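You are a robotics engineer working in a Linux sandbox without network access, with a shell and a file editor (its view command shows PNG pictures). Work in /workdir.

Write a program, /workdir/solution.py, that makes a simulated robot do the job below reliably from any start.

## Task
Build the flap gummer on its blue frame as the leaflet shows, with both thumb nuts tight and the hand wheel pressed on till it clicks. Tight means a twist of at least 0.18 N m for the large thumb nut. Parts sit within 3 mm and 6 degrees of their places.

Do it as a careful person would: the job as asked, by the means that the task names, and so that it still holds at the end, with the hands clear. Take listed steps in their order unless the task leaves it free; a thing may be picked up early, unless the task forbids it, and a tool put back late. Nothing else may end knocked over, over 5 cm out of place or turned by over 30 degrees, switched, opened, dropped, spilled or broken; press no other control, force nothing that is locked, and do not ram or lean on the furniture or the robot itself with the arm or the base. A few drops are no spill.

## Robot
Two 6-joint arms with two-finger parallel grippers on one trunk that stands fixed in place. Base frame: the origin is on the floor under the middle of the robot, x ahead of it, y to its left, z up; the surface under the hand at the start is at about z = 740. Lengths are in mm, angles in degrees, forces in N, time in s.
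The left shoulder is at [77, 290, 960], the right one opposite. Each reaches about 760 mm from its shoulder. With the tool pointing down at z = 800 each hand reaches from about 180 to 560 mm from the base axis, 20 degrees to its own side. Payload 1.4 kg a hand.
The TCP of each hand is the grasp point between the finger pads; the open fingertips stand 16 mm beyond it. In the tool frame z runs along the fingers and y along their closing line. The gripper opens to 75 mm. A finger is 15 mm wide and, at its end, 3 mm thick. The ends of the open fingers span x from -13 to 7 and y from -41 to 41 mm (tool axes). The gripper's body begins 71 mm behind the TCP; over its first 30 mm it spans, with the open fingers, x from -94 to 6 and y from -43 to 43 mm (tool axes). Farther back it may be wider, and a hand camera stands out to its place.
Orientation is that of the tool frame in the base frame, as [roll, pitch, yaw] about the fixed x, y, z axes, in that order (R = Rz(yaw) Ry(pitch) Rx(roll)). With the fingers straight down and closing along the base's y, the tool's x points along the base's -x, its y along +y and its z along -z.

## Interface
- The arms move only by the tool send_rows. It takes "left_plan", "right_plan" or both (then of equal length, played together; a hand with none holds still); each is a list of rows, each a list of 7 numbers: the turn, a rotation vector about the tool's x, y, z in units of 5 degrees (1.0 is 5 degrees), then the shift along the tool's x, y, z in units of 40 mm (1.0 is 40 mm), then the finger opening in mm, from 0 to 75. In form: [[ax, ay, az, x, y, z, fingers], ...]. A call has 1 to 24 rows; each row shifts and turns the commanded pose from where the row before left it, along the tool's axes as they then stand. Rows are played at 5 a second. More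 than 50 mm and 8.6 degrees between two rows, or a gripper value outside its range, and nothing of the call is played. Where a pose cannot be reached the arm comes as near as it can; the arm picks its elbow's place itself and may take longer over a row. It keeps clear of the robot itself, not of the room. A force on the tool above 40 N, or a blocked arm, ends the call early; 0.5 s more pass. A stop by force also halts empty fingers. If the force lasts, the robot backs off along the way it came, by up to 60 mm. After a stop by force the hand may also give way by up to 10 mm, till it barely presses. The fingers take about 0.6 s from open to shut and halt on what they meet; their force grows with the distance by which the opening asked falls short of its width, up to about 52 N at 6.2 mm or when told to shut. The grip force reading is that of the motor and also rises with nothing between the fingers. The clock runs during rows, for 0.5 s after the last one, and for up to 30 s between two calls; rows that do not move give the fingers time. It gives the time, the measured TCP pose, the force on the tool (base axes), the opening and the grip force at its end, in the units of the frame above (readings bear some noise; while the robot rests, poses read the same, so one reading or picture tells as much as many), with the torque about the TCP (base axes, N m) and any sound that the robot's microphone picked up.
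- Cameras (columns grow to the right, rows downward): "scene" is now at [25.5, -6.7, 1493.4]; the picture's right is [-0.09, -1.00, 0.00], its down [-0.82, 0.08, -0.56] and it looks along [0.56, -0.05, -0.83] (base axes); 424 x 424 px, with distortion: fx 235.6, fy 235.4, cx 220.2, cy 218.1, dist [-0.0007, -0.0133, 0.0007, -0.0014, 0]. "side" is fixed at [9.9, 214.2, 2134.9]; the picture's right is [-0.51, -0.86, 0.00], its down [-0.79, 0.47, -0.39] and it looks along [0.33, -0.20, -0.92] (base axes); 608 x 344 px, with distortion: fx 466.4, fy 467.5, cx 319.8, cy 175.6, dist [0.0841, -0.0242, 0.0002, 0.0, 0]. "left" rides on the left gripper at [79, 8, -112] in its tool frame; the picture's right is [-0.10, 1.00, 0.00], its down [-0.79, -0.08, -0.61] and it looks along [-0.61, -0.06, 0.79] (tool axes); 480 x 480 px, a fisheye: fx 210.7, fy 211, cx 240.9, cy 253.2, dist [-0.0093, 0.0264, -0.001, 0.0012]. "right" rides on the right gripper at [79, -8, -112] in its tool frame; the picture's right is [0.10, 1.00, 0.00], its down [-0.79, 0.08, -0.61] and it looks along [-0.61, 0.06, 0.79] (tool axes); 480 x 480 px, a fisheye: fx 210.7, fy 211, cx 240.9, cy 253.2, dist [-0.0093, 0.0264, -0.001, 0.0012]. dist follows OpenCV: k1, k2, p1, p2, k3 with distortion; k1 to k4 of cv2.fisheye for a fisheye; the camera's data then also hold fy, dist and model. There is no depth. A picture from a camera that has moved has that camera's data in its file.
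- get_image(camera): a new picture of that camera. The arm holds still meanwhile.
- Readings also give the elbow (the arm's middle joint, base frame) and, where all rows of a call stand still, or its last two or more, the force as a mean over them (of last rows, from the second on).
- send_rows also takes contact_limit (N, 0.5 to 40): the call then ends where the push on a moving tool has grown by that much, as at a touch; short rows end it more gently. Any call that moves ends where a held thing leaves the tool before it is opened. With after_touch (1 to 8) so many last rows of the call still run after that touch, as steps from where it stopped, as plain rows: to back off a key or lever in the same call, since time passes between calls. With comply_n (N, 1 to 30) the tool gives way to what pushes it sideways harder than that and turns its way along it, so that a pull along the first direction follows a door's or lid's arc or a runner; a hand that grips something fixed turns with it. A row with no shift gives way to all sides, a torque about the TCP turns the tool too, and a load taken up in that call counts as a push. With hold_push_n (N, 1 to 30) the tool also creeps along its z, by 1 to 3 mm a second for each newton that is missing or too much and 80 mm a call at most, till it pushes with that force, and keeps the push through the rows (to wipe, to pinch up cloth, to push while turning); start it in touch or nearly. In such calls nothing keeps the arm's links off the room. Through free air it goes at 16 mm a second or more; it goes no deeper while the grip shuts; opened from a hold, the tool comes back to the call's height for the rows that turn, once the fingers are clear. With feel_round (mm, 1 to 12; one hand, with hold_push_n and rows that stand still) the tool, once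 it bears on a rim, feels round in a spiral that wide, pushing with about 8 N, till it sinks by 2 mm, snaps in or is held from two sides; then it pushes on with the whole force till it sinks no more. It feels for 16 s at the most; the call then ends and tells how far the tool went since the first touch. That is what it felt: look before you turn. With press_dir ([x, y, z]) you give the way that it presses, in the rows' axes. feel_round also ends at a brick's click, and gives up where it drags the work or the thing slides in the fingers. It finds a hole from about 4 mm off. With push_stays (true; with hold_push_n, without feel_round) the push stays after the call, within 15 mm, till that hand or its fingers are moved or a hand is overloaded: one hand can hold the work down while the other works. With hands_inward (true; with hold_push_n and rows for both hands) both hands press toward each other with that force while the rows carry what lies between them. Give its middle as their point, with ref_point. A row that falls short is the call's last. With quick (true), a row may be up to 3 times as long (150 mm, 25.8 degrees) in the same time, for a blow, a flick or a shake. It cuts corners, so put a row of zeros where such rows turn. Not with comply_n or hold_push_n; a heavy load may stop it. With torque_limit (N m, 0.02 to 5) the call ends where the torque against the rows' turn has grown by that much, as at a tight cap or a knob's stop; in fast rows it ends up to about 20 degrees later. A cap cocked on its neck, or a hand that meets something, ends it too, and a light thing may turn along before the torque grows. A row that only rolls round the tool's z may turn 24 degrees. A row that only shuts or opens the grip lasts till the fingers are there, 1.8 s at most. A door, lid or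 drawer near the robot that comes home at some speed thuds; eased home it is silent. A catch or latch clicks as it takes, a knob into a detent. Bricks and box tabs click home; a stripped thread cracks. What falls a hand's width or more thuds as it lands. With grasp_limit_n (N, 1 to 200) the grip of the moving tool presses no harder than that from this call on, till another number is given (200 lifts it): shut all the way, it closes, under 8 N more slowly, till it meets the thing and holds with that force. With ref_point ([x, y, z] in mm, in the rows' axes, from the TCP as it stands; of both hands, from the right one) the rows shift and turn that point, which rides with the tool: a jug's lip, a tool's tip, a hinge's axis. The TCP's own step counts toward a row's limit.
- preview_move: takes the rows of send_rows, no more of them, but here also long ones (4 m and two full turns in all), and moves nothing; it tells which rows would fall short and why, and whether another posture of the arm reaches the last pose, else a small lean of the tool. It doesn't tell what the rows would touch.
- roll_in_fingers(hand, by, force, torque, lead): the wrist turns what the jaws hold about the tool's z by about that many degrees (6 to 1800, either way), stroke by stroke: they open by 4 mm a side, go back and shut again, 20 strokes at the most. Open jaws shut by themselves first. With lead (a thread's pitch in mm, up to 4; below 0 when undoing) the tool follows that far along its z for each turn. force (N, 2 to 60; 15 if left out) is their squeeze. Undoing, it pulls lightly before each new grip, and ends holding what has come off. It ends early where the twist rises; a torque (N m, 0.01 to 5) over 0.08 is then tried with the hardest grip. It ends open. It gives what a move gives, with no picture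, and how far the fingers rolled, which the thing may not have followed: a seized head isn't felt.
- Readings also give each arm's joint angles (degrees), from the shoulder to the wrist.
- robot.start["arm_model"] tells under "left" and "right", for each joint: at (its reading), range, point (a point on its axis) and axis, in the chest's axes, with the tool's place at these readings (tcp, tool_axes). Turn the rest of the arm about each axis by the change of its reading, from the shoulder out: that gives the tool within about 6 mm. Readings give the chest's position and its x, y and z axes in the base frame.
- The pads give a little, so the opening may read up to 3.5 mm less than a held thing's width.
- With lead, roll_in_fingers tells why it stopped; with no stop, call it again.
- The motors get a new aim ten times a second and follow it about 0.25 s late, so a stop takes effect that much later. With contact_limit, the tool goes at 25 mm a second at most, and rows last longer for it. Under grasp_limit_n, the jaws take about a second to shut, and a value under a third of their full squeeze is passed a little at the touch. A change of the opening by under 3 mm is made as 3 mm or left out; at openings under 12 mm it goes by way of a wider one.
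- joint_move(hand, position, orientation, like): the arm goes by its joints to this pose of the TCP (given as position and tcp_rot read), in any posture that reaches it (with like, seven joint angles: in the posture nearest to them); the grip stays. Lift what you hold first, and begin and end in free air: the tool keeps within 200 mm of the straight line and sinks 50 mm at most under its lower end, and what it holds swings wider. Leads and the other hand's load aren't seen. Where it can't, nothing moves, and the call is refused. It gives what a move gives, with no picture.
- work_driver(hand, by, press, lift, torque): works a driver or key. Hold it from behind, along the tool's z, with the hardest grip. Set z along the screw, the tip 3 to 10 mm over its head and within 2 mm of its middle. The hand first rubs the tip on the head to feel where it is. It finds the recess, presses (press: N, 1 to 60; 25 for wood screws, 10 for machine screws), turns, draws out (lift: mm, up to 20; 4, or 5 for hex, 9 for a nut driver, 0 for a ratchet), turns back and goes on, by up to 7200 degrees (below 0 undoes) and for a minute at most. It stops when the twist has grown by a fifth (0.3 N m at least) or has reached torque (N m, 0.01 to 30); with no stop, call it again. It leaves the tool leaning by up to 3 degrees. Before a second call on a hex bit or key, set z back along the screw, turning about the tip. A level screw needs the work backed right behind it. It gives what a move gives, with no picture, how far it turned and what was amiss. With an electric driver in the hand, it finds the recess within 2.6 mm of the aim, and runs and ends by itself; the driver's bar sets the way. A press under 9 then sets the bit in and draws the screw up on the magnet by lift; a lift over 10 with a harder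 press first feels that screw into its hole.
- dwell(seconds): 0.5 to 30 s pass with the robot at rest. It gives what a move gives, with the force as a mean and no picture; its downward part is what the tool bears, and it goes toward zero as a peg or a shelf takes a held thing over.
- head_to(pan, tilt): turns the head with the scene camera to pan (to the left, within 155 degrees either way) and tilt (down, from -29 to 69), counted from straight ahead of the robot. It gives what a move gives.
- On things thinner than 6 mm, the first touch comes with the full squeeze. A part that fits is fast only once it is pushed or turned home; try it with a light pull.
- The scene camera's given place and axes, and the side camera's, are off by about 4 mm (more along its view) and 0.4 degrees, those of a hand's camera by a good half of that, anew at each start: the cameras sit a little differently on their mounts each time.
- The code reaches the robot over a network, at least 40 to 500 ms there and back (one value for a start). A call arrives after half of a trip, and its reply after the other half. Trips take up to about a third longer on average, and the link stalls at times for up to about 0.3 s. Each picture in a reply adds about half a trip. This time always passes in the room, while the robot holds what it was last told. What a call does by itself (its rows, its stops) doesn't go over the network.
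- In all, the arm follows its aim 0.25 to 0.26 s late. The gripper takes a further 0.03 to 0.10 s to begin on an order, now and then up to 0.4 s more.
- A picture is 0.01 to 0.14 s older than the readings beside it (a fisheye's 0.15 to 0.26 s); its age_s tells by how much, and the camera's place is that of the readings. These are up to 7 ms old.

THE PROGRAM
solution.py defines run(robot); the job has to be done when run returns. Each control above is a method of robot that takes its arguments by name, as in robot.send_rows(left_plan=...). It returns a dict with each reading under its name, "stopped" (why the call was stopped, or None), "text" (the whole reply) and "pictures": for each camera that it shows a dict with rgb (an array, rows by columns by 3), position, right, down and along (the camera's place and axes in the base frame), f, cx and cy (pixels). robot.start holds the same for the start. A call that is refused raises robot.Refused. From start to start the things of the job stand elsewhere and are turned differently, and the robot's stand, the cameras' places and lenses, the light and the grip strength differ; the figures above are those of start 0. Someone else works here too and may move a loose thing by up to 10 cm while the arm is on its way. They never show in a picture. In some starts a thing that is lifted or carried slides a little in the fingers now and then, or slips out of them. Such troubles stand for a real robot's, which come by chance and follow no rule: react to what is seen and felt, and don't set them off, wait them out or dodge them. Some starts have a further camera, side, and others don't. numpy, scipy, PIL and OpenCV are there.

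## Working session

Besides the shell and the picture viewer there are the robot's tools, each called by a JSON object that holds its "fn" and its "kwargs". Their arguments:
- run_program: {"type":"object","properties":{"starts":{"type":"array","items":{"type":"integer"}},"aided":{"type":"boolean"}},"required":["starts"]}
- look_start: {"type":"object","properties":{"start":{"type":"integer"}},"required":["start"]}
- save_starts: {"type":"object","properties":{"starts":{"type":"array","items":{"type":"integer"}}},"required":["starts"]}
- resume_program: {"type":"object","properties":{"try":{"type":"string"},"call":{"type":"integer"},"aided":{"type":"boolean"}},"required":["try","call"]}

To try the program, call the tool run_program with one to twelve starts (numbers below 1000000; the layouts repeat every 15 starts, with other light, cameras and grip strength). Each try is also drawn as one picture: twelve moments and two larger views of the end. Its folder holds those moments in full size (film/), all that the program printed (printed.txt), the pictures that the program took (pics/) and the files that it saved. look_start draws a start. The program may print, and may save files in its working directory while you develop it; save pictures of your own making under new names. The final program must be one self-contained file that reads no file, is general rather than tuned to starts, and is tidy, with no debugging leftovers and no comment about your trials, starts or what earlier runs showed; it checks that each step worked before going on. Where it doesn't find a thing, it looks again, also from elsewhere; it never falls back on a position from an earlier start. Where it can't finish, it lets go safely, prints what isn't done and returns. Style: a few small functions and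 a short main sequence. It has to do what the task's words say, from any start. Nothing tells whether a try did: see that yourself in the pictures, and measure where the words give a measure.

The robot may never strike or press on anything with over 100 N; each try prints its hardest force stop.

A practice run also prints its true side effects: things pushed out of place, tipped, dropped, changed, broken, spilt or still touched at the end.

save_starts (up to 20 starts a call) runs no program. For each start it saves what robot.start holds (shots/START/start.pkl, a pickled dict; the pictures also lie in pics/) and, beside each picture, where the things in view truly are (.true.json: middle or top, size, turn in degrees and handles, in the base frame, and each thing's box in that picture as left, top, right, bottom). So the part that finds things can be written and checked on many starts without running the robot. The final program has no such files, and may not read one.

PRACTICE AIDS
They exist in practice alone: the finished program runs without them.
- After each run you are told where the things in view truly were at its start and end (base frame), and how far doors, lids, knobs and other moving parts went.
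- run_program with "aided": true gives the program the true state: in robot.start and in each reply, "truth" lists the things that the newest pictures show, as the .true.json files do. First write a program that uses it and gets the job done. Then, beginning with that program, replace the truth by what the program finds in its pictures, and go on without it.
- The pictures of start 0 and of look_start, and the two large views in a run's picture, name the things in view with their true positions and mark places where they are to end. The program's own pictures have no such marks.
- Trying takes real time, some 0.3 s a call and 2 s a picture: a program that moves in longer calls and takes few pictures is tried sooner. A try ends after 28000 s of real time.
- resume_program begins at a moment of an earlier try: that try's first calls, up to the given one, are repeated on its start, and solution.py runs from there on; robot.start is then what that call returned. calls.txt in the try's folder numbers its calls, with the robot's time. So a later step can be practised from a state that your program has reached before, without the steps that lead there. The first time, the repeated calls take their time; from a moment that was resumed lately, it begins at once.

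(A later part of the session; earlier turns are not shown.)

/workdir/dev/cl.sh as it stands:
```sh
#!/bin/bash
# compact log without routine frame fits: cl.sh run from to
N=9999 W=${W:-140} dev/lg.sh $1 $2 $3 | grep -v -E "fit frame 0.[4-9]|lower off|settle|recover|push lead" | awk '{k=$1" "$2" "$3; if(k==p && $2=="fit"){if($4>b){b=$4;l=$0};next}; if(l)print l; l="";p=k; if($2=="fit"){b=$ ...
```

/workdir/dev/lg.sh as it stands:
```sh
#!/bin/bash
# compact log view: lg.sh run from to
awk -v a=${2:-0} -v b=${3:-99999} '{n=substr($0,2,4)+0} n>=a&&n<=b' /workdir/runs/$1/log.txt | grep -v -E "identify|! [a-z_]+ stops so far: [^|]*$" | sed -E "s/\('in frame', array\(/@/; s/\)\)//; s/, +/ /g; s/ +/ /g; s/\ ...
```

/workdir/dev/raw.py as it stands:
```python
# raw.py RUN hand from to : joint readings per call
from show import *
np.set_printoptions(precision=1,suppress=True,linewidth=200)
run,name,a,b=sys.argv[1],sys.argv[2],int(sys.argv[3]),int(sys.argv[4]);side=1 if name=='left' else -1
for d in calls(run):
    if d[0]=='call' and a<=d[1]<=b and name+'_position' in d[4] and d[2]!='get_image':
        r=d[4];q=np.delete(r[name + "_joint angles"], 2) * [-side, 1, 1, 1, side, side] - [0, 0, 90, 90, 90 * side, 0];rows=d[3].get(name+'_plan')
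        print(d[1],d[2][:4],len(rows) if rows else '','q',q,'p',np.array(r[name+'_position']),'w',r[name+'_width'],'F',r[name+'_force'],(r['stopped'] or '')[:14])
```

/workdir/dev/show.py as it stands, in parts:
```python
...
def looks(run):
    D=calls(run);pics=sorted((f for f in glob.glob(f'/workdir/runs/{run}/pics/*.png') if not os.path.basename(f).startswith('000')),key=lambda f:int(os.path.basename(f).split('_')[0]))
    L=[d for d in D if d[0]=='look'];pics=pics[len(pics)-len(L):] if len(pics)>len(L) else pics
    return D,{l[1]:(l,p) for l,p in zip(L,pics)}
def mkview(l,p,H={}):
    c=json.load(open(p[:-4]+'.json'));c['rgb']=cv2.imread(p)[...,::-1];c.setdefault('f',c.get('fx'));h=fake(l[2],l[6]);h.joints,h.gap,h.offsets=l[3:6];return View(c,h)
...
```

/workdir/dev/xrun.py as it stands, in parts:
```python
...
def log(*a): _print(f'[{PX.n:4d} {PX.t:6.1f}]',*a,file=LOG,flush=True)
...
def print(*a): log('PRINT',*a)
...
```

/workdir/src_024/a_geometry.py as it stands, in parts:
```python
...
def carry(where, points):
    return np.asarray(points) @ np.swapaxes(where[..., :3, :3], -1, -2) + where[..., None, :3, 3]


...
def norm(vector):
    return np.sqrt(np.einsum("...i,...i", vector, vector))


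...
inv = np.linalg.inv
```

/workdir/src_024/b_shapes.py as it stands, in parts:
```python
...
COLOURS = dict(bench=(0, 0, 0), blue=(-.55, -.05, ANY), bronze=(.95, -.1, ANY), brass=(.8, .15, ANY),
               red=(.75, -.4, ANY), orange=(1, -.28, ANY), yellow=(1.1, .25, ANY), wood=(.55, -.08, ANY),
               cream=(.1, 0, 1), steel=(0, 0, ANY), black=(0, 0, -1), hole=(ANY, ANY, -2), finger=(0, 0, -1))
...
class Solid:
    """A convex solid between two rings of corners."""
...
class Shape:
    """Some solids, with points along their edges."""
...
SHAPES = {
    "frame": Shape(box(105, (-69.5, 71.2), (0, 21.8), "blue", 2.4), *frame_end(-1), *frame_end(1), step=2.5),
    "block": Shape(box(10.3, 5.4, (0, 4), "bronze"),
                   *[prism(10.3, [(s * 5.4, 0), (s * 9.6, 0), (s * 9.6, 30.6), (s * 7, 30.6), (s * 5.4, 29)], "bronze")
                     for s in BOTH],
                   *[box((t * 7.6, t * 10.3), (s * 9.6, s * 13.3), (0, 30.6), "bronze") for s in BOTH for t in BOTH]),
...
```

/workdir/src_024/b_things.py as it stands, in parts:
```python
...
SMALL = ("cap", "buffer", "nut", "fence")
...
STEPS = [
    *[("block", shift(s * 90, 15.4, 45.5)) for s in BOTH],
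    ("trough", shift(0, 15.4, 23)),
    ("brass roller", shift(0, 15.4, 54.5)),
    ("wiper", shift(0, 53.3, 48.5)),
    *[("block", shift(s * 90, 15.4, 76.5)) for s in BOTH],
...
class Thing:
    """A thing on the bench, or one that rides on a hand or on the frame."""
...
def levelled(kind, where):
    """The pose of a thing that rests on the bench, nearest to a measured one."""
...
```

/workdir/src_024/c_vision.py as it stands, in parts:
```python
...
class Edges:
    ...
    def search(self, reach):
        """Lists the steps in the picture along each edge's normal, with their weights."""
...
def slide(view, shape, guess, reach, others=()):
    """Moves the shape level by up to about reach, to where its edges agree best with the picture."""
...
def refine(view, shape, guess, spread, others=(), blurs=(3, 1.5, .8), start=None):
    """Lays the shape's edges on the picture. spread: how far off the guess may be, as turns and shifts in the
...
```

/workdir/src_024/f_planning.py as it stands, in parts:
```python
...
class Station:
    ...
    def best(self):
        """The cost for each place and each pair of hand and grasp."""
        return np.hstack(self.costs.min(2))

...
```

```bash
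cd /workdir; N=40 W=170 dev/cl.sh 024_start69 1655 1830 | grep -v "fit frame" | head -50;  C=0 K=table G=3 S=480 ./py dev/show.py 024_start69 1672 1675 1686; ./py dev/raw.py 024_start69 left 1672 1681
```

```text
1656 fit table 0.82 moved [0.1 -0.4 0.5 0.3 0 1.6] z 15.6 
1657 grip 0/200 -> 0.0 41.1 z 118.9 F [1.5 -1.2 -1.0]
1662 dip 14.0 went 3.4 F [-2.5 -0.4 1.0]
1666 grip 0/200 -> 0.0 41.6 z 30.9 F [0.3 -0.2 0.4]
1667 grip 20/200 -> 19.9 0.0 z 38.2 F [0.9 0.3 0.6]
1669 grip 75/200 -> 74.7 0.0 z 82.2 F [-0.6 0.6 -0.3]
1670 fit table 0.58 moved [-0.2 -2.2 0.3 -3.4 -1.4 4.2] z 18.2 
1670 draw_nearer 
1670 plan table 52.4 l w56 t50 c12 [767 332]>[524 200] q[-35 58 -13 -41 50 95] || l w56 t0 c0 [524 200]>[360 421] q[28 25 22 -48 1 59] 
1673 fit table 0.78 moved [0.1 -4.8 -0.3 3.2 3 -3.5] z 14.8 
1675 fit table 0.68 moved [-0.1 0.3 0 0.1 -1.8 2.6] z 17.4 
1679 grip 0/200 -> 0.0 41.4 z 41.3 F [-0.4 0.1 0.2]
1679 PRINT Trying again since the fingers did not get the table.
1680 grip 0/200 -> 0.0 41.7 z 41.3 F [0.1 -0.6 -0.1]
1681 grip 20/200 -> 20.0 0.1 z 41.3 F [-0.5 1.2 -0.7]
1688 search 20 missing ['nut'] offsets [-0.2 0.2 -0.7 1.6 -0.6 2.2] [-1.7 -0.2 0.5 2.9 1.6 0.3] cpu6
1688 plan table inf 
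1798 survey 20 missing ['nut'] offsets [0.2 -0.3 -0.1 1.4 -0.4 2.2] [-1.3 -0.2 0.3 2.7 1.6 0.9] cpu30
1798 plan table 66.8 l w56 t50 c12 [778 333]>[524 196] q[-35 59 -15 -39 50 96] || l w56 t0 c0 [524 196]>[358 420] q[28 25 23 -49 0 59] 
1801 fit table 0.78 moved [-0.1 -0.1 0 2.1 -2.4 2] z 16.0 
1803 fit table 0.27 moved [0.6 0.8 0.3 0.2 1.9 -1.4] z 14.6 
1805 fit table 0.72 moved [-0.3 0.1 -0.1 -1.4 -0.9 3.6] z 19.6 
1810 grip 0/200 -> 0.0 41.9 z 28.9 F [2.5 0.4 0.0]
1810 PRINT Trying again since the fingers did not get the table.
1811 grip 0/200 -> 0.0 41.7 z 29.0 F [-4.3 -2.2 0.0]
1812 grip 20/200 -> 19.9 0.0 z 21.6 F [6.3 1.9 -0.7]
1819 search 20 missing ['nut'] offsets [0.2 -0.3 -0.1 1.4 -0.4 2.2] [-1.3 -0.2 0.3 2.7 1.6 0.9] 
1819 plan table inf 
1819 PRINT Trying again since the table is out of reach.
1820 grip 20/200 -> 20.0 0.0 z 184.1 F [-2.5 -0.8 -1.8]
1821 grip 40/200 -> 40.0 0.1 z 184.2 F [-3.4 -1.6 -1.2]
1828 search 20 missing ['nut'] offsets [0.2 -0.3 -0.1 1.4 -0.4 2.2] [-1.3 -0.2 0.3 2.7 1.6 0.9] 
1828 plan table inf 
1828 PRINT Trying again since the table is out of reach.
1829 grip 40/200 -> 40.0 0.3 z 183.9 F [-0.3 0.3 -0.5]
1830 grip 60/200 -> 60.0 0.1 z 184.0 F [-1.3 0.0 -0.6]
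1672 join  q [ 13.5  69.2 -56.4 -55.3 -32.5 -36. ] p [704.7 385.3 865.6] w 74.7 F [-6.9, -2.2, 0.4] 
1674 send 10 q [ 13.5  71.9 -47.1 -65.5 -33.6 -36.1] p [698.5 381.2 799. ] w 74.7 F [-7.4, -1.4, 0.1] 
1676 send 8 q [ 13.7  74.  -48.5 -66.3 -33.5 -36.1] p [700.6 383.4 786.3] w 74.7 F [-2.8, -1.5, -0.3] 
1677 send 4 q [ 13.2  74.  -48.5 -64.8 -30.9 -36.1] p [696.3 384.7 781.1] w 74.7 F [-1.6, -0.6, 0.0] 
1678 send 4 q [ 13.2  74.  -48.5 -64.8 -31.2 -36.7] p [696.7 384.6 781.4] w 74.7 F [0.5, -1.1, 0.2] 
1679 send 5 q [ 13.2  74.  -48.5 -64.8 -31.2 -36.7] p [696.6 384.7 781.4] w 0.0 F [-0.4, 0.1, 0.2] 
1680 send 3 q [ 13.2  74.  -48.5 -64.8 -31.2 -36.7] p [696.6 384.7 781.4] w 0.0 F [0.1, -0.6, -0.1] 
1681 send 3 q [ 13.2  74.  -48.5 -64.8 -31.2 -36.7] p [696.6 384.7 781.4] w 20.0 F [-0.5, 1.2, -0.7] 
```

View /tmp/o.png

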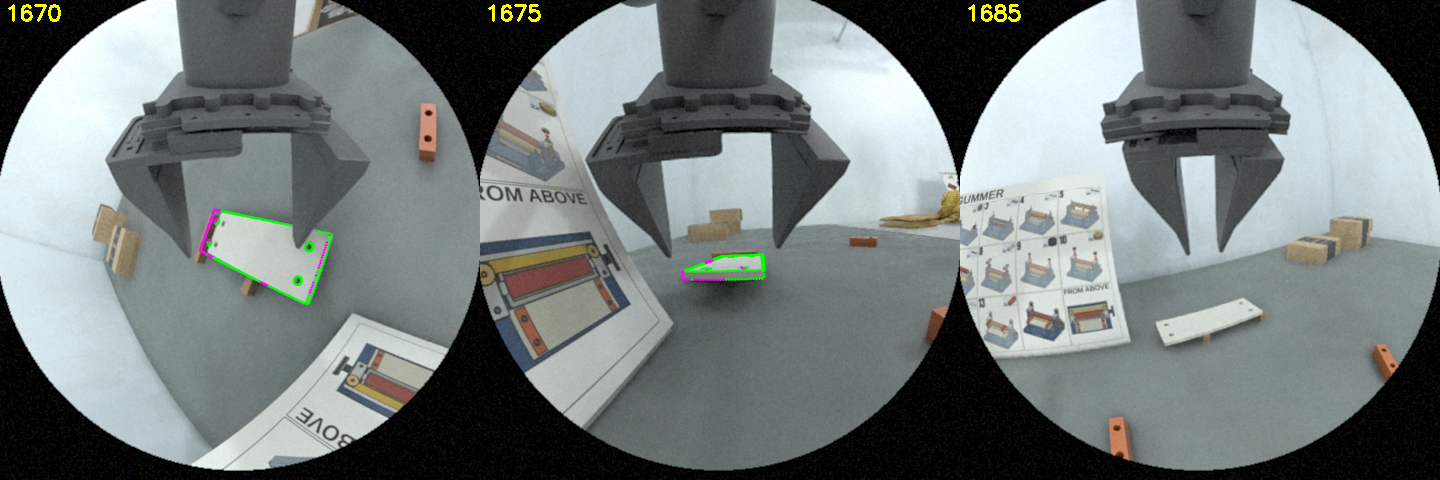

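```bash
cd /workdir
for r in runs/023_* runs/024_*; do r=$(basename $r); a=$(grep -n "CHECKPOINT 4$" runs/$r/log.txt | cut -d: -f1); b=$(grep -n "CHECKPOINT 5$" runs/$r/log.txt | cut -d: -f1); [ -z "$b" ] && continue; echo -n "$r: "; sed -n "${a},${b}p" runs/$r/log.txt | grep -E "plan wiper|dip |PRINT|see_mounted" | sed -E 's/^\[[^]]*\] +//; s/plan wiper ([0-9.]+).* ([lr]) w8.2 (t[0-9]+) (c[0-9]+).*q(\[[^]]*\]).*/\2 \3 \4 \5/; s/dip ([0-9.]+) went ([-0-9.]+).*/\1>\2/; s/PRINT.*/FAIL/; s/see_mounted.*/OK/' | tr -s ' ' | tr '\n' ' ' | cut -c1-330; echo; done; grep -n "def wiper" -A12 src/b_shapes.py; grep -n "def frame" -A28 src/b_shapes.py
```

```text
023_start45: l t10 c0 [-22. 48. -17. -32. -10. -83.] FAIL l t30 c0 [-14. 49. -18. -30. -30. -91.] 17.3>17.7 18.6>15.7 OK 19.7>16.4 17.8>13.9 OK 

023_start46: r t10 c0 [ 45. 47. -16. -40. 7. 32.] 17.7>17.7 20.0>15.8 OK 

023_start48: l t10 c0 [-44. 43. -9. -40. -8. -67.] 20.7>18.8 15.2>8.5 OK 

023_start50: l t30 c0 [-45. 53. -23. -56. -13. -21.] 25.5>21.7 17.1>12.0 OK 

023_start51: l t30 c0 [-37. 54. -27. -47. -25. -52.] l t30 c0 [-37. 54. -27. -47. -25. -52.] 15.3>9.3 22.7>19.2 OK 12.4>12.1 17.8>12.2 OK 

023_start55: l t20 c0 [-47. 43. -1. -30. 13. -43.] 41.5>29.7 19.4>8.2 17.5>2.7 21.9>3.7 18.4>0.3 17.5>0.3 16.5>0.4 20.2>0.1 FAIL l t0 c0 [-27. 21. 27. -50. -1. 116.] 22.9>22.4 26.1>4.8 23.1>2.3 22.6>2.4 22.8>2.7 21.3>2.0 21.7>2.2 21.7>2.1 21.6>1.8 FAIL l t0 c5 [-21. 19. 32. -53. -2. 110.] 29.1>20.2 10.9>3.6 16.1>14.4 25.6>2.4 32.8>2.7 FAIL l

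023_start56: l t20 c0 [-39. 59. -38. -34. -18. -53.] 13.2>6.6 24.9>18.6 OK 

023_start57: l t20 c0 [-45. 52. -25. -44. -10. -31.] 22.8>19.9 14.2>7.7 OK 

023_start58: l t10 c0 [-41. 33. 10. -44. -9. -58.] 16.3>13.8 21.6>13.7 16.6>9.7 OK 

023_start64: r t20 c0 [ 23. 39. -2. -47. 20. 73.] r t20 c0 [ 23. 39. -2. -47. 20. 73.] 17.0>16.8 16.7>14.7 OK 

024_start29: r t10 c0 [ 33. 50. -22. -36. 10. 64.] FAIL r t10 c0 [ 33. 50. -22. -36. 10. 64.] 20.9>21.2 19.6>15.2 OK 

024_start35: l t20 c0 [-48. 53. -27. -45. -7. -16.] 16.6>11.7 23.4>14.7 20.7>10.5 FAIL l t20 c0 [-48. 54. -27. -45. -7. -15.] 21.9>12.5 19.2>10.7 FAIL l t20 c0 [-48. 53. -27. -45. -6. -16.] 21.0>15.4 20.1>9.1 18.7>11.4 OK 

024_start45: l t10 c0 [-15. 49. -20. -29. 10. 103.] 25.3>22.9 21.4>18.6 OK 

024_start46: r t20 c0 [ 52. 52. -23. -45. 13. 35.] 22.2>18.9 19.8>13.9 OK 

024_start47: r t20 c0 [ 22. 16. 34. -55. 19. 88.] 24.1>24.2 21.4>19.0 OK 

024_start52: l t20 c0 [-41. 38. 1. -46. -16. -52.] 22.9>19.7 21.4>16.6 OK 

024_start53: l t20 c0 [-35. 46. -13. -47. -15. -43.] 25.0>22.4 21.3>18.1 OK 

024_start55: l t0 c0 [-23. 28. 18. -48. -1. 105.] 25.0>24.2 27.9>15.2 13.7>6.2 OK 

024_start57: l t20 c0 [-45. 48. -17. -46. -11. -34.] 21.8>14.1 21.8>13.4 13.2>7.3 OK 

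024_start69: l t30 c0 [ -1. 39. 12. -51. 30. -93.] 18.7>1.4 20.4>3.9 FAIL l t30 c0 [ -0. 39. 12. -52. 30. -93.] 15.8>1.2 20.7>5.6 FAIL l t0 c0 [ 12. 35. 6. -42. 1. -105.] l t0 c0 [ 12. 35. 6. -42. 1. -105.] 28.8>26.3 19.4>8.1 20.8>8.5 FAIL l t20 c0 [ 20. 41. -4. -30. -18. -115.] FAIL l t0 c0 [ 22. 41. -3. -39. 0. 64.] 25.3>24.7 18.9>7.3 20.2

92:def frame_end(s):
93-    """Posts, lugs, pins and stud at one end of the frame: x runs along the rollers, y from the label to the back."""
94-    x, base, top = (s * 83.4, s * 96.7), 21.8, 108
95-    outlines = ([(-14.5, base), (5.3, base), (5.3, 105), (2.3, top), (-14.5, top)],
96-                [(25.5, base), (45.3, base), (45.3, top), (28.5, top), (25.5, 105)],
97-                [(45.3, base), (48.8, base), (48.8, 58), (45.3, 61)],
98-                [(57.8, base), (67.3, base), (67.3, 60), (60.8, 60), (57.8, 57)])
99-    blocks = ((x, (5.3, 25.5), 45), (x, (48.8, 57.8), 48.5), ((s * 59.2, s * 72.5), (-61, -15.9), 64),
100-              ((s * 42.4, s * 58), (-13.6, -10.8), 26), ((s * 42.4, s * 58), (41.5, 45.2), 26),
101-              ((s * 77.1, s * 80.6), (.3, 30), 26))
102-    pins = ((90, 35.4, (top, 136.5), 2.9), (90, -4.6, (top, 120), 2.5),
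103-            (66, -51.1, (64, 83.6), 2.5), (66, -23.1, (64, 83.6), 2.5))
104-    return ([prism(x, outline, "blue") for outline in outlines]
105-            + [box(u, v, (base, height), "blue") for u, v, height in blocks]
106-            + [peg(s * u, v, z, radius, "steel") for u, v, z, radius in pins])
107-
108-
109-def finger(s, gap, more=0.0, colour="finger"):
110-    """One finger in the tool's axes, grown by more."""
111-    rings = [[(x, s * (gap / 2 + y), z) for x, y in ((back - more, -more), (5.5 + more, -more),
112-                                                     (5.5 + more, thick + more), (back - more, thick + more))]
113-             for z, back, thick in ((16 + more, -5, 3), (-10, -26, 9), (-35, -45, 20), (-52, -83, 28), (-64, -90, 28))]
114-    return [Solid(a, b, colour) for a, b in zip(rings, rings[1:])]
115-
116-
117-@functools.lru_cache
118-def finger_points(gap):
119-    return Shape(*finger(-1, gap), *finger(1, gap), step=7).points
120-
```

```bash
cd /workdir; sed -n 120,150p src/b_shapes.py; N=70 W=140 dev/cl.sh 024_start69 565 700 | grep -E "fit wiper.*@|dip |plan|PRINT" | sed -E 's/moved \[[^]]*\] //' | cut -c1-125; C=0 K=wiper G=3 S=480 ./py dev/show.py 024_start69 585 592 598
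```

```text
BOTH = (-1, 1)
PALM = [box((-90, 3), 44, (-90, -68), "finger"), peg(-44, 0, (-250, -90), 30, "finger")]
CAMERA = Solid(*[[(x, y, z) for x, z in ((90, -102), (106, -124), (84, -141), (67, -120))] for y in (-22, 22)], "finger")
HOUSING = Shape(*PALM, CAMERA, box((-45, -12), 22, (-90, -68), "finger"), box((3, 70), 15, (-140, -120), "finger"), step=16).points
SHAPES = {
    "frame": Shape(box(105, (-69.5, 71.2), (0, 21.8), "blue", 2.4), *frame_end(-1), *frame_end(1), step=2.5),
    "block": Shape(box(10.3, 5.4, (0, 4), "bronze"),
                   *[prism(10.3, [(s * 5.4, 0), (s * 9.6, 0), (s * 9.6, 30.6), (s * 7, 30.6), (s * 5.4, 29)], "bronze")
                     for s in BOTH],
                   *[box((t * 7.6, t * 10.3), (s * 9.6, s * 13.3), (0, 30.6), "bronze") for s in BOTH for t in BOTH]),
    "trough": Shape(box(74.5, 23.5, (0, 1.5), "steel"), *[box(75.8, (s * 23.5, s * 25), (0, 22.8), "steel") for s in BOTH],
                    *[box((s * 74.3, s * 75.8), 23.5, (0, 22.8), "steel") for s in BOTH]),
    "brass roller": Shape(axle(69, 17, "brass"), axle(78.2, 7.6), axle(102.8, 4.9), axle((102, 106), 7.3),
                          axle((106, 119), 3.7)),
    "red roller": Shape(axle(69, 13.9, "red"), axle(78.2, 7.6), axle(102.8, 4.9)),
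    "wiper": Shape(box(100, 4.05, (0, 22), "steel"), box(81.5, (-20.25, -4.05), (5, 6.6), "yellow")),
    "cap": Shape(box(11, 28.9, (0, 8.4), "steel"), hole(0, -20, 8.4, 3.35), hole(0, 20, 8.4, 3.35)),
    "buffer": Shape(peg(0, 0, (0, 9.3), 9, "black"), peg(0, 0, (9, 9.4), 3.3, "steel")),
    "nut": Shape(peg(0, 0, (0, 12.1), 12.5, "brass"), hole(0, 0, 12.1, 2.95)),
    "wheel": Shape(peg(0, 0, (15, 23), 27, "black"), peg(0, 0, (0, 15), 9, "black"), peg(0, 0, (22, 23.2), 6, "brass")),
    "table": Shape(box(79.9, 28, (0, 5.8), "cream"), *[hole(s * 66, t * 14, 5.8, 3.4) for s in BOTH for t in BOTH]),
    "fence": Shape(box(7, 25.8, (0, 15.6), "orange"), hole(0, -14, 15.6, 3.4), hole(0, 14, 15.6, 3.4)),
    "mount": Shape(box((-60, 183), 435, (0, 160), "black"), step=20),
    "rest": Shape(*[box((s * 42, s * 54), 37, (0, 14), "wood") for s in BOTH]),
    "rack": Shape(box(100, 74.5, (0, 3.6), "wood"),
                  *[box((s * 83.5, s * 93.5), (y + t * 5, y + t * 15), (3.6, 29), "wood")
                    for s in BOTH for t in BOTH for y in (-40, 40)]),
}

569 plan wiper 14.6 l w8.2 t0 c0 [171 556]>[449 416] q[22 41 -3 -39 0 64] 
582 fit wiper 0.75 @[3.3 -0.2 0.1 0.2 55.8 135.8] TRUE [-1.8 46.8] foot 136 tilt 2
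584 fit wiper 0.74 @[0.4 0 0.2 -0.7 53.8 114.6] TRUE [-1.8 45.8] foot 116 tilt 1
588 dip 25.3 went 24.7 F [-0.9 0.5 -0.7]
590 fit wiper 0.82 @[0 -0.1 0 0.9 54.5 65.2] TRUE [1.2 46.9] foot 64 tilt 1
594 fit wiper 0.79 @[0.2 0.5 -0.1 -1.1 55.3 64.8] TRUE [-0.8 47.8] foot 62 tilt 2
595 dip 18.9 went 7.3 F [-3.2 -0.7 1.9]
597 fit wiper 0.67 @[-0.4 0.1 0.1 0.5 52.9 66.4] TRUE [1.2 45.9] foot 64 tilt 2
599 fit wiper 0.77 @[0.7 0 -0.1 -0.3 56.7 66.8] TRUE [-0.8 48.8] foot 63 tilt 2
600 dip 20.2 went 8.0 F [-2.4 -2.1 2.9]
600 PRINT Trying again since the wiper does not go in.
605 fit wiper 0.83 @[-1.7 -0.5 92 -132.1 -230.3 27.1] TRUE [-125 -228.4] foot 23 tilt 3
610 plan wiper 14.7 l w8.2 t0 c0 [171 557]>[449 416] q[11 35 7 -44 1 -104] 
624 fit wiper 0.59 @[-2.5 0.2 -0.1 0 51.8 134.9] TRUE [3.2 44.9] foot 137 tilt 2
627 fit wiper 0.59 @[0.5 0 0.2 0.6 53.4 109.4] TRUE [-0.8 45.8] foot 113 tilt 2
634 dip 19.6 went 17.5 F [-0.5 -0.3 -1.7]
637 fit wiper 0.55 @[-0.2 0.1 -0.1 1.3 54.2 68.8] TRUE [-0.8 46.8] foot 73 tilt 3
643 fit wiper 0.63 @[2.2 0.2 -0.1 -0.7 57.2 70.7] TRUE [-0.8 48.8] foot 73 tilt 3
647 dip 24.6 went 11.7 F [-2.0 0.5 3.9]
649 fit wiper 0.57 @[-1.8 -0.1 -0.1 0.4 51 64.7] TRUE [-0.8 44.8] foot 69 tilt 1
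651 fit wiper 0.57 @[-0.4 0.3 -0.1 -1.5 55.6 64.2] TRUE [-1.8 47.8] foot 69 tilt 2
653 dip 18.2 went 7.7 F [-1.2 -0.7 2.7]
653 PRINT Trying again since the wiper does not go in.
658 fit wiper 0.78 @[0.8 1.1 92.6 -133.6 -229.9 28.6] TRUE [-127 -227.4] foot 30 tilt 2
663 plan wiper 14.8 l w8.2 t10 c5 [170 558]>[449 417] q[23 40 -3 -42 10 63] 
676 fit wiper 0.72 @[1.3 -0.1 -0.3 -1.4 55.3 136.8] TRUE [-1.8 47.8] foot 138 tilt 1
679 fit wiper 0.71 @[0.2 -0.1 0.2 -1.2 52.4 110.9] TRUE [-1.8 44.8] foot 112 tilt 1
681 dip 20.9 went 20.1 F [-1.3 -0.3 -1.2]
684 fit wiper 0.59 @[-0.3 -0.2 -0.1 1.4 52.5 66.2] TRUE [1.2 43.9] foot 68 tilt 1
690 fit wiper 0.62 @[0.8 -0.5 0.2 -1.8 56.3 67.1] TRUE [-0.8 48.8] foot 67 tilt 1
692 dip 20.9 went 7.4 F [-2.8 -2.1 3.6]
694 fit wiper 0.55 @[-0.4 -0.2 0.1 1 51.9 63.9] TRUE [0.2 43.9] foot 62 tilt 2
696 fit wiper 0.74 @[0.2 0.2 0.2 -1.5 54.8 63.6] TRUE [-0.8 46.8] foot 62 tilt 2
698 dip 17.5 went 5.1 F [-2.7 -2.1 2.7]
698 PRINT Trying again since the wiper does not go in.
```

View /tmp/o.png

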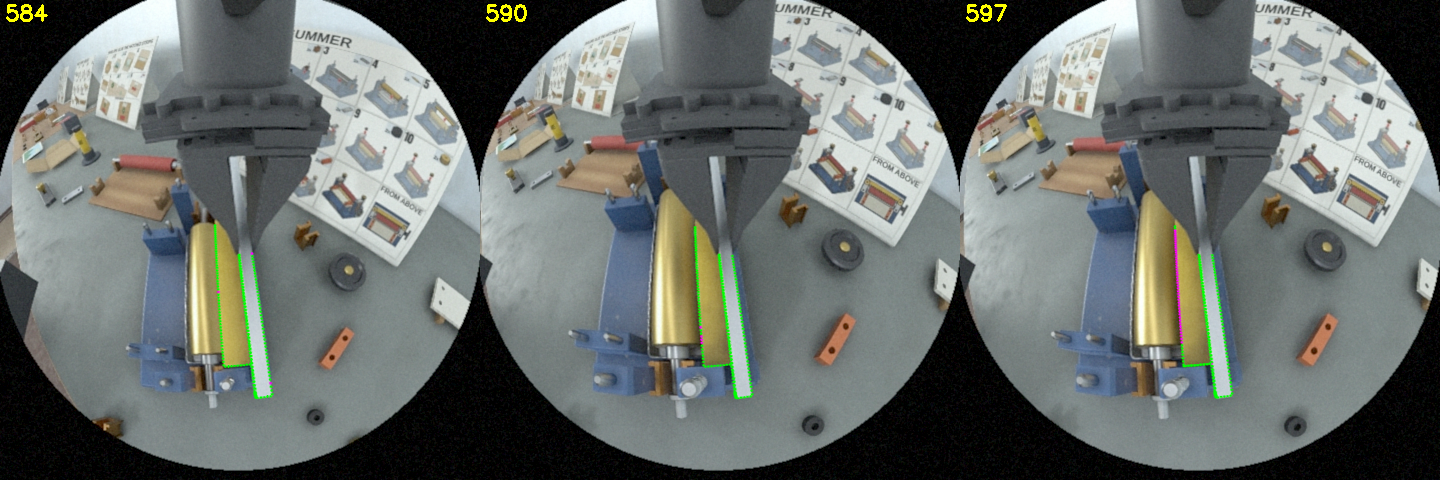

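```bash
cd /workdir
cat dev/heldset.py dev/heldtest.py dev/replay.py; sed -n 1,90p src/b_shapes.py; cat dev/mk.sh dev/t_sv2.py
```

```text
# collects the looks at held parts with the truth -> data/held_RUN.pkl
from show import *
import re,sys
out=[]
for run in sorted(glob.glob(f'/workdir/runs/{sys.argv[1]}_*')):
    run=run.split('/')[-1];D,L=looks(run);F=[d for d in D if d[0]=='fit'];seq=None;ev=[];done=set()
    for l in open(f'/workdir/runs/{run}/log.txt'):
        if l[0]!='[': continue
        n=int(l[1:5]);t=l[14:].strip()
        if t.startswith('pick True'): seq=[];out.append((run,n,seq))
        if t.startswith(('plan','mount','screw','grip','set_down','press_on')) and seq: seq=None
        if seq is None: continue
        if m:=re.match(r'along sight ([-\d.]+)',t): seq.append(('rise',float(m[1])))
        if m:=re.match(r'dip ([-\d.]+) went ([-\d.]+)',t): seq.append(('dip',float(m[1]),float(m[2])))
        if t.startswith('fit') and 'in frame' in t and n not in done and n in L:
            done.add(n);fs=[d for d in F if d[1]==n];part=[d for d in fs if d[7]!='frame'];fr=[d for d in fs if d[7]=='frame']
            m=re.search(r'TRUE \[\s*([-\d.]+)\s+([-\d.]+)\s*\] foot ([-\d]+) tilt (\d+)',t)
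            seq.append(('look',n,L[n],part,max(fr,key=lambda d:d[10])[9] if fr else None,[float(x) for x in m.groups()] if m else None))
out=[o for o in out if o[2]]
pickle.dump(out,open(f'/workdir/data/held_{sys.argv[1]}.pkl','wb'))
import collections
print(collections.Counter(o[2][0][3][0][7] for o in out if o[2][0][0]=='look'),sum(e[0]=='look' for o in out for e in o[2]))
# heldtest.py RUN kinds variant... : replays see_held variants against the truth
from show import *
import sys,importlib,collections,S
import heldvar
np.set_printoptions(precision=1,suppress=True,linewidth=200)
class Wk:
    def __init__(s,o): s.o=o
    def besides(s,*t): return s.o
DATA=pickle.load(open(f'/workdir/data/held_{sys.argv[1]}.pkl','rb'));kinds=sys.argv[2].split(',');V=int(os.environ.get('V',0))
for var in sys.argv[3:]:
    fn=eval('heldvar.'+var);R=collections.defaultdict(list);t0=time.time()
    for run,n0,seq in DATA:
        if seq[0][0]!='look' or seq[0][3][0][7] not in kinds: continue
        part=None;rows=[]
        for e in seq:
            if e[0]=='rise' and part is not None and not os.environ.get('NORISE'):
                old=part.local;S.along_sight(part,part.on.eye,e[1]);part.taken=part.taken@inv(old)@part.local
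            if e[0]!='look': continue
            _,n,(l,p),fits,frame,true=e;v=mkview(l,p);h=v.hand;d=fits[0]
            if part is None: part=Thing(d[7],d[8]);part.put(d[8],h);part.taken=part.local
            part.on=h;h.held=part
            try: share=fn(Wk([Thing(*t) for t in d[12]]),v)
            except Trouble: share=0
            if frame is None or true is None: continue
            rel=inv(frame)@part.pose;c=carry(rel,part.shape.middle*[part.kind=='x',part.kind=='x',1])[0];foot=carry(rel,part.shape.corners)[:,2].min()+1.3
            tilt=np.degrees(np.arccos(min(1,abs(rel[2,2])))) if 'roller' not in part.kind else abs(np.degrees(np.arcsin(rel[2,0])))
            sight=unit((inv(frame)@shift(*part.place)-inv(frame)@v.pose)[:2,3]);exy=c[:2]-true[:2]
            if part.kind=='wiper': exy=exy-rel[:2,1]*8.1
            err=np.r_[exy@sight,exy@[sight[1],-sight[0]],foot-true[2],tilt-(true[3] if 'roller' not in part.kind else abs(90-true[3]))];R[part.kind].append(np.r_[err,share]);rows.append(f'{n}:{err}{share:.2f}')
        if V: print(run[9:],part.kind,' '.join(rows))
    for k,r in R.items():
        r=np.array(r);print(var,k,len(r),'mean',r.mean(0)[:4],'rms',np.sqrt((r[:,:4]**2).mean(0)),'p90',np.percentile(np.abs(r[:,:4]),90,0),'xy>1.5: %.0f%% >2.5: %.0f%%'%(100*(norm(r[:,:2])>1.5).mean(),100*(norm(r[:,:2])>2.5).mean()),'share %.2f fail %d'%(np.median(r[:,4]),(r[:,4]==0).sum()),'%.0fs'%(time.time()-t0))
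# reconstruct aims and joints from a run's dump
from off import *
def calls(run):
    f=open(f'/workdir/runs/{run}/dump.pkl','rb');D=[]
    while 1:
        try:D.append(pickle.load(f))
        except EOFError:break
    return D
def joints(r,name):
    h=Hand.__new__(Hand);h.name=name;h.side=1 if name=='left' else -1;h.heard='';h.read({**r,'text':''});return h.joints
def trace(run,name):
    side=1 if name=='left' else -1;cmd=None;out=[]
    for d in calls(run):
        if d[0]!='call' or d[2]=='get_image': continue
        _,n,fn,k,r=d;aims=[]
        if fn=='joint_move' and k['hand']==name:
            cmd=pose(Rotation.from_euler('xyz',k['orientation'],degrees=True).as_matrix(),k['position']);aims=[inverse(side,cmd)]
        elif fn=='send_rows' and name+'_plan' in k and cmd is not None:
            for row in k[name+'_plan']:
                cmd=cmd@nudge(np.array(row[:6])*[5,5,5,40,40,40]);aims.append(inverse(side,cmd))
        if aims: out.append((n,fn,np.array(aims),joints(r,name),r))
    return out
if __name__=='__main__':
    import sys
    T=trace(sys.argv[1],sys.argv[2]);lo,hi=int(sys.argv[3]),int(sys.argv[4])
    for (_,_,_,q0,_),(n,fn,A,q,r) in zip(T,T[1:]):
        if lo<=n<=hi: print(f'{n:4d} {len(A):2d} lead',(A[-2]-q0) if len(A)>1 else '','moved',q-q0,'rest',A[-1]-q)

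# ---------------------------------------------------------------- shapes

# Red against blue, green against purple, and lightness, all relative to the bench; nan stands for any.
ANY = np.nan
COLOURS = dict(bench=(0, 0, 0), blue=(-.55, -.05, ANY), bronze=(.95, -.1, ANY), brass=(.8, .15, ANY),
               red=(.75, -.4, ANY), orange=(1, -.28, ANY), yellow=(1.1, .25, ANY), wood=(.55, -.08, ANY),
               cream=(.1, 0, 1), steel=(0, 0, ANY), black=(0, 0, -1), hole=(ANY, ANY, -2), finger=(0, 0, -1))
TINTS = np.array(list(COLOURS.values()), float)
FINGER = list(COLOURS).index("finger")


class Solid:
    """A convex solid between two rings of corners."""

    def __init__(self, lower, upper, colour, bevel=0.0):
        count = len(lower)
        self.colour, self.bevel = list(COLOURS).index(colour), bevel
        self.corners = c = np.vstack([lower, upper]).astype(float)
        i = np.arange(count)
        j = (i + 1) % count
        lids = [np.cross(c[k + 1] - c[k], c[k + count // 2 + 1] - c[k]) for k in (0, count)]
        normals, anchors = unit(np.vstack([np.cross(c[j] - c[i], c[i + count] - c[i]), *lids])), c[np.r_[i, 0, count]]
        self.normals = normals * np.sign(((anchors - c.mean(0)) * normals).sum(1))[:, None]
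        self.offsets = (self.normals * anchors).sum(1)
        self.faces = [*c[np.c_[i, j, j + count, i + count]], c[:count], c[count:]]
        self.edges = c[np.c_[np.r_[i, i + count, i], np.r_[j, j + count, i + count]]]
        self.sides = self.normals[np.c_[np.r_[i, i, i], np.r_[0 * i + count, 0 * i + count + 1, (i - 1) % count]]]


class Shape:
    """Some solids, with points along their edges."""

    def __init__(self, *solids, step=2.0):
        self.solids = solids
        self.normals, self.offsets, self.corners, edges, sides = (
            np.concatenate([getattr(solid, name) for solid in solids])
            for name in ("normals", "offsets", "corners", "edges", "sides"))
        self.low, self.high = self.corners.min(0), self.corners.max(0)
        self.middle, self.radius = (self.low + self.high) / 2, norm(self.high - self.low) / 2
        self.first = np.cumsum([0] + [len(solid.offsets) for solid in solids[:-1]])
        along = edges[:, 1] - edges[:, 0]
        counts = np.ceil(norm(along) / step).astype(int) * (norm(along) > .5)
        edge = np.repeat(np.arange(len(edges)), counts)
        share = np.concatenate([(np.arange(count) + .5) / count for count in counts if count])
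        self.points = edges[edge, 0] + share[:, None] * along[edge]
        self.tangents, self.sides = unit(along[edge]), sides[edge]
        self.bevels = np.concatenate([[solid.bevel] * len(solid.edges) for solid in solids])[edge]

    def outline(self, eye):
        """Points, directions and bevels of the edges that would show from eye if nothing hid them."""
        facing = np.einsum("ijk,ik->ij", self.sides, eye - self.points) > 0
        rim, both, flat = facing[:, 0] ^ facing[:, 1], self.sides.sum(1), self.sides.prod(1).sum(1)
        outward = unit(np.cross(self.tangents, eye - self.points))
        outward = np.where(rim[:, None], outward * np.sign((outward * both).sum(1))[:, None], unit(both))
        points = self.points + self.bevels[:, None] * (outward - both / (1 + flat)[:, None])
        shown = rim | (facing.all(1) & (flat < .8))
        return points[shown], self.tangents[shown], self.bevels[shown]


def span(size):
    return (-size, size) if np.isscalar(size) else size


def prism(x, outline, colour, bevel=0.0):
    return Solid(*[[(end, y, z) for y, z in outline] for end in span(x)], colour, bevel)


def box(x, y, z, colour, bevel=0.0):
    y, z = span(y), span(z)
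    return prism(x, [(y[0], z[0]), (y[1], z[0]), (y[1], z[1]), (y[0], z[1])], colour, bevel)


def circle(radius):
    count = 12 if radius < 5 else 24
    angles = np.arange(count) * 2 * np.pi / count
    return np.c_[np.cos(angles), np.sin(angles)] * radius * 2 / (1 + np.cos(np.pi / count))


def peg(x, y, z, radius, colour):
    return Solid(*[[(x + u, y + v, end) for u, v in circle(radius)] for end in z], colour)


def hole(x, y, z, radius):
    return peg(x, y, (z - .3, z + .1), radius, "hole")


def axle(x, radius, colour="steel"):
    return prism(x, circle(radius), colour)

#!/bin/bash
# usage: dev/mk.sh [extra files]  -> solution.py = src/*.py + extra
cd /workdir; cat src/[a-y]_*.py "$@" > solution.py; cat src/[a-y]_*.py > dev/S.py; python3 -m py_compile solution.py
# offline survey on a run's recorded pictures: t_sv2.py RUN...
from show import *
import S,resource,sys
def replay(run):
    D,L=looks(run);ns=sorted(L);H={};V=[]
    wn=[d for d in D if d[0]=='world'][0]
    for n in ns:
        if n>wn[1]: break
        l,p=L[n];h=H.setdefault(l[2],fake(l[2],l[6]));h.joints,h.gap=l[3:5];h.shoulder=np.array([60,300*h.side,960])
        V.append((l,p))
    def view(l,p):
        c=json.load(open(p[:-4]+'.json'));c['rgb']=cv2.imread(p)[...,::-1];c.setdefault('f',c.get('fx'));h=H[l[2]];h.joints,h.gap=l[3:5];return View(c,h)
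    w=Work.__new__(Work);w.hands=[H['left'],H['right']];w.frame=Thing('frame',on_bench(0,0,0));w.things=[w.frame];w.disturbed=False;w.doubted=[];w.lost=[];w.mishaps=[];w.tours=0
    it=iter(V[:24]);S.glance=lambda *a:view(*next(it));asked=[]
    def look_at(w,place):
        asked.append(place[:2].round());c=[(norm((H[l[2]].tool_at(l[3])[:3,3]-place)[:2]),i) for i,(l,p) in enumerate(V[24:])]
        return [view(*V[24+i]) for d,i in sorted(c)[:2] if d<230]
    S.look_at=look_at;survey(w);return w,wn[2],asked
if __name__=='__main__':
  for run in sys.argv[1:]:
    t0=time.process_time()
    if os.environ.get('P'):
        import cProfile,pstats;pr=cProfile.Profile();w,old,asked=pr.runcall(replay,run);pstats.Stats(pr).sort_stats('cumtime').print_stats(22)
    else: w,old,asked=replay(run)
    bad=[(t.kind,t.place.round()) for t in w.things if min([norm(t.place-p[:3,3]) for k,p,_ in old if k==t.kind]+[99])>8]
    print(run,'cpu %.0f'%(time.process_time()-t0),'MB',resource.getrusage(0).ru_maxrss//1000,len(w.things),'differ',bad,'looks',len(asked),flush=True)
```

```bash
cd /workdir; ./py dev/heldset.py 024 ; cat > dev/asm.py <<'E'
# frame alone vs. frame with mounted parts, against the truth
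from show import *
import sys,collections,S,re
np.set_printoptions(precision=2,suppress=True,linewidth=200)
VAR={'alone':(), 'caps':('cap','table'), 'caps+rollers':('cap','table','red roller','brass roller'),'all':('cap','table','red roller','brass roller','block','trough','buffer','nut')}
R=collections.defaultdict(list)
for run in sorted(glob.glob('/workdir/runs/024_*')):
    run=run.split('/')[-1];D,L=looks(run);F=collections.defaultdict(list)
    for d in D:
        if d[0]=='fit': F[d[1]].append(d)
    done=set()
    for l in open(f'/workdir/runs/{run}/log.txt'):
        if l[0]!='[' or 'in frame' not in l or 'TRUE' not in l: continue
        n=int(l[1:5]);t=l[14:].strip();kind=t.split()[1]
        if n in done or n not in L or kind not in('buffer','table','fence','cap'): continue
        done.add(n);part=[d for d in F[n] if d[7]==kind];fr=[d for d in F[n] if d[7]=='frame']
        if not fr or F[n][0][7]=='frame' or n%2 and kind in('cap','buffer'): continue
        true=[float(x) for x in re.search(r'TRUE \[\s*([-\d.]+)\s+([-\d.]+)\s*\] foot ([-\d]+)',t).groups()]
        p=max(part,key=lambda d:d[10]*(1.3 if d is part[0] else 1))[9];best=max(fr,key=lambda d:d[10]);v=mkview(*L[n])
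        f0=fr[0][8];others=[Thing(*t) for t in best[12]]
        rel=[inv(f0)@o.pose for o in others];on=[o for o,r in zip(others,rel) if any(k==o.kind and norm(s[:3,3]-r[:3,3])<.3 for k,s in STEPS)]
        loc={id(o):inv(f0)@o.pose for o in on}
        for name,kinds in VAR.items():
            ps=[o for o in on if o.kind in kinds]
            shape=Shape(*SHAPES['frame'].solids,*[Solid(*np.split(carry(loc[id(o)],s.corners),2),list(COLOURS)[s.colour]) for o in ps for s in o.shape.solids],step=2.5)
            rest=[o for o in others if o not in ps];g=levelled('frame',f0)
            try:
                start=slide(v,shape,g,12,rest)[0] if norm((best[9]-f0)[:2,3])>2.5 else g
                fit=refine(v,shape,start,np.array([1,1,3,5,5,4]),rest)
            except Trouble: continue
            r=inv(fit.pose)@p;e=np.r_[r[:2,3]-true[:2],carry(r,SHAPES[kind].corners)[:,2].min()+1.3-true[2]]
            R[kind,name].append(np.r_[e,fit.share])
for k,r in sorted(R.items()):
    r=np.array(r);print(k,len(r),'mean',r.mean(0)[:3],'rms',np.sqrt((r[:,:3]**2).mean(0)),'xy>1.5 %.0f%% >2.5 %.0f%%'%(100*(norm(r[:,:2])>1.5).mean(),100*(norm(r[:,:2])>2.5).mean()),'share',np.percentile(r[:,3],[2,10,50]))
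E
time ./py dev/asm.py
```

```text
Counter({'block': 64, 'nut': 40, 'cap': 32, 'buffer': 32, 'wiper': 22, 'fence': 21, 'trough': 18, 'table': 16, 'wheel': 14, 'brass roller': 11, 'red roller': 10}) 1024
('buffer', 'all') 45 mean [ 0.51 -0.62  1.3 ] rms [1.2  1.59 1.96] xy>1.5 38% >2.5 20% share [0.41 0.42 0.51]
('buffer', 'alone') 45 mean [ 0.93 -0.48  1.81] rms [1.38 1.25 2.34] xy>1.5 56% >2.5 11% share [0.39 0.4  0.46]
('buffer', 'caps') 45 mean [ 0.33 -0.26  1.24] rms [0.96 1.16 1.96] xy>1.5 31% >2.5 11% share [0.43 0.44 0.5 ]
('buffer', 'caps+rollers') 45 mean [ 0.34 -0.52  1.42] rms [1.03 1.61 2.13] xy>1.5 40% >2.5 18% share [0.45 0.46 0.49]
('cap', 'all') 39 mean [0.2  0.18 2.01] rms [1.5  0.99 2.47] xy>1.5 41% >2.5 15% share [0.37 0.4  0.52]
('cap', 'alone') 39 mean [0.23 0.12 1.94] rms [1.53 0.79 2.3 ] xy>1.5 38% >2.5 13% share [0.34 0.4  0.47]
('cap', 'caps') 39 mean [0.2  0.11 2.05] rms [1.51 0.82 2.4 ] xy>1.5 46% >2.5 13% share [0.33 0.39 0.48]
('cap', 'caps+rollers') 39 mean [0.19 0.23 1.93] rms [1.43 1.06 2.55] xy>1.5 44% >2.5 15% share [0.35 0.38 0.49]
('fence', 'all') 51 mean [ 0.15  0.27 -0.48] rms [1.14 0.7  1.37] xy>1.5 24% >2.5 6% share [0.4  0.44 0.48]
('fence', 'alone') 51 mean [-0.05  0.22  1.45] rms [1.63 0.8  2.19] xy>1.5 41% >2.5 20% share [0.28 0.32 0.4 ]
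('fence', 'caps') 51 mean [0.   0.37 0.06] rms [1.16 0.76 1.31] xy>1.5 29% >2.5 10% share [0.41 0.44 0.5 ]
('fence', 'caps+rollers') 51 mean [-0.    0.27 -0.35] rms [1.18 0.62 1.47] xy>1.5 24% >2.5 6% share [0.39 0.41 0.47]
('table', 'all') 53 mean [-0.31  0.32  0.32] rms [1.18 0.74 2.61] xy>1.5 26% >2.5 4% share [0.36 0.38 0.48]
('table', 'alone') 53 mean [-0.15 -0.34  1.69] rms [1.96 1.37 4.33] xy>1.5 40% >2.5 21% share [0.31 0.34 0.43]
('table', 'caps') 53 mean [-0.6  -0.08  1.57] rms [1.73 1.28 3.61] xy>1.5 23% >2.5 8% share [0.37 0.4  0.49]
('table', 'caps+rollers') 53 mean [-0.7   0.17  1.18] rms [1.63 0.66 3.34] xy>1.5 25% >2.5 4% share [0.35 0.4  0.49]
real	1m1.418s
user	0m57.743s
sys	0m3.409s
```

```bash
cd /workdir; sed -i "s/^VAR=.*/VAR={'cb':('cap','table','block'),'cbn':('cap','table','block','nut'),'cbnt':('cap','table','block','nut','trough'),'cbnr':('cap','table','block','nut','red roller')}/" dev/asm.py; ./py dev/asm.py
```

```text
('buffer', 'cb') 45 mean [ 0.4  -0.24  0.96] rms [0.94 1.16 1.68] xy>1.5 29% >2.5 7% share [0.39 0.4  0.49]
('buffer', 'cbn') 45 mean [ 0.4  -0.24  0.96] rms [0.94 1.16 1.68] xy>1.5 29% >2.5 7% share [0.39 0.4  0.49]
('buffer', 'cbnr') 45 mean [ 0.48 -0.61  1.14] rms [1.1  1.78 1.89] xy>1.5 42% >2.5 18% share [0.38 0.39 0.48]
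('buffer', 'cbnt') 45 mean [ 0.53 -0.3   0.98] rms [1.06 1.24 1.61] xy>1.5 38% >2.5 9% share [0.4  0.42 0.5 ]
('cap', 'cb') 39 mean [0.31 0.05 2.12] rms [1.48 0.89 2.5 ] xy>1.5 46% >2.5 10% share [0.35 0.38 0.5 ]
('cap', 'cbn') 39 mean [0.31 0.05 2.12] rms [1.48 0.89 2.5 ] xy>1.5 46% >2.5 10% share [0.35 0.38 0.5 ]
('cap', 'cbnr') 39 mean [0.35 0.1  1.92] rms [1.48 0.95 2.44] xy>1.5 46% >2.5 15% share [0.34 0.41 0.5 ]
('cap', 'cbnt') 39 mean [ 0.26 -0.    2.2 ] rms [1.54 0.9  2.77] xy>1.5 44% >2.5 13% share [0.38 0.42 0.51]
('fence', 'cb') 51 mean [ 0.11  0.18 -0.16] rms [1.13 0.71 1.43] xy>1.5 24% >2.5 2% share [0.38 0.41 0.48]
('fence', 'cbn') 51 mean [ 0.1   0.28 -0.43] rms [1.14 0.66 1.37] xy>1.5 22% >2.5 6% share [0.41 0.44 0.48]
('fence', 'cbnr') 51 mean [ 0.08  0.22 -0.46] rms [1.13 0.65 1.41] xy>1.5 22% >2.5 2% share [0.39 0.44 0.48]
('fence', 'cbnt') 51 mean [ 0.1   0.3  -0.39] rms [1.1  0.64 1.4 ] xy>1.5 20% >2.5 4% share [0.4  0.44 0.48]
('table', 'cb') 53 mean [-0.57 -0.06  1.65] rms [1.48 1.29 3.43] xy>1.5 28% >2.5 15% share [0.32 0.35 0.44]
('table', 'cbn') 53 mean [-0.23 -0.03  0.36] rms [1.1  0.81 2.48] xy>1.5 19% >2.5 6% share [0.32 0.38 0.48]
('table', 'cbnr') 53 mean [-0.38  0.39  0.39] rms [1.12 0.92 2.47] xy>1.5 17% >2.5 6% share [0.37 0.4  0.49]
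('table', 'cbnt') 53 mean [-0.24  0.07  0.44] rms [1.16 0.78 2.72] xy>1.5 28% >2.5 4% share [0.3  0.39 0.47]
```

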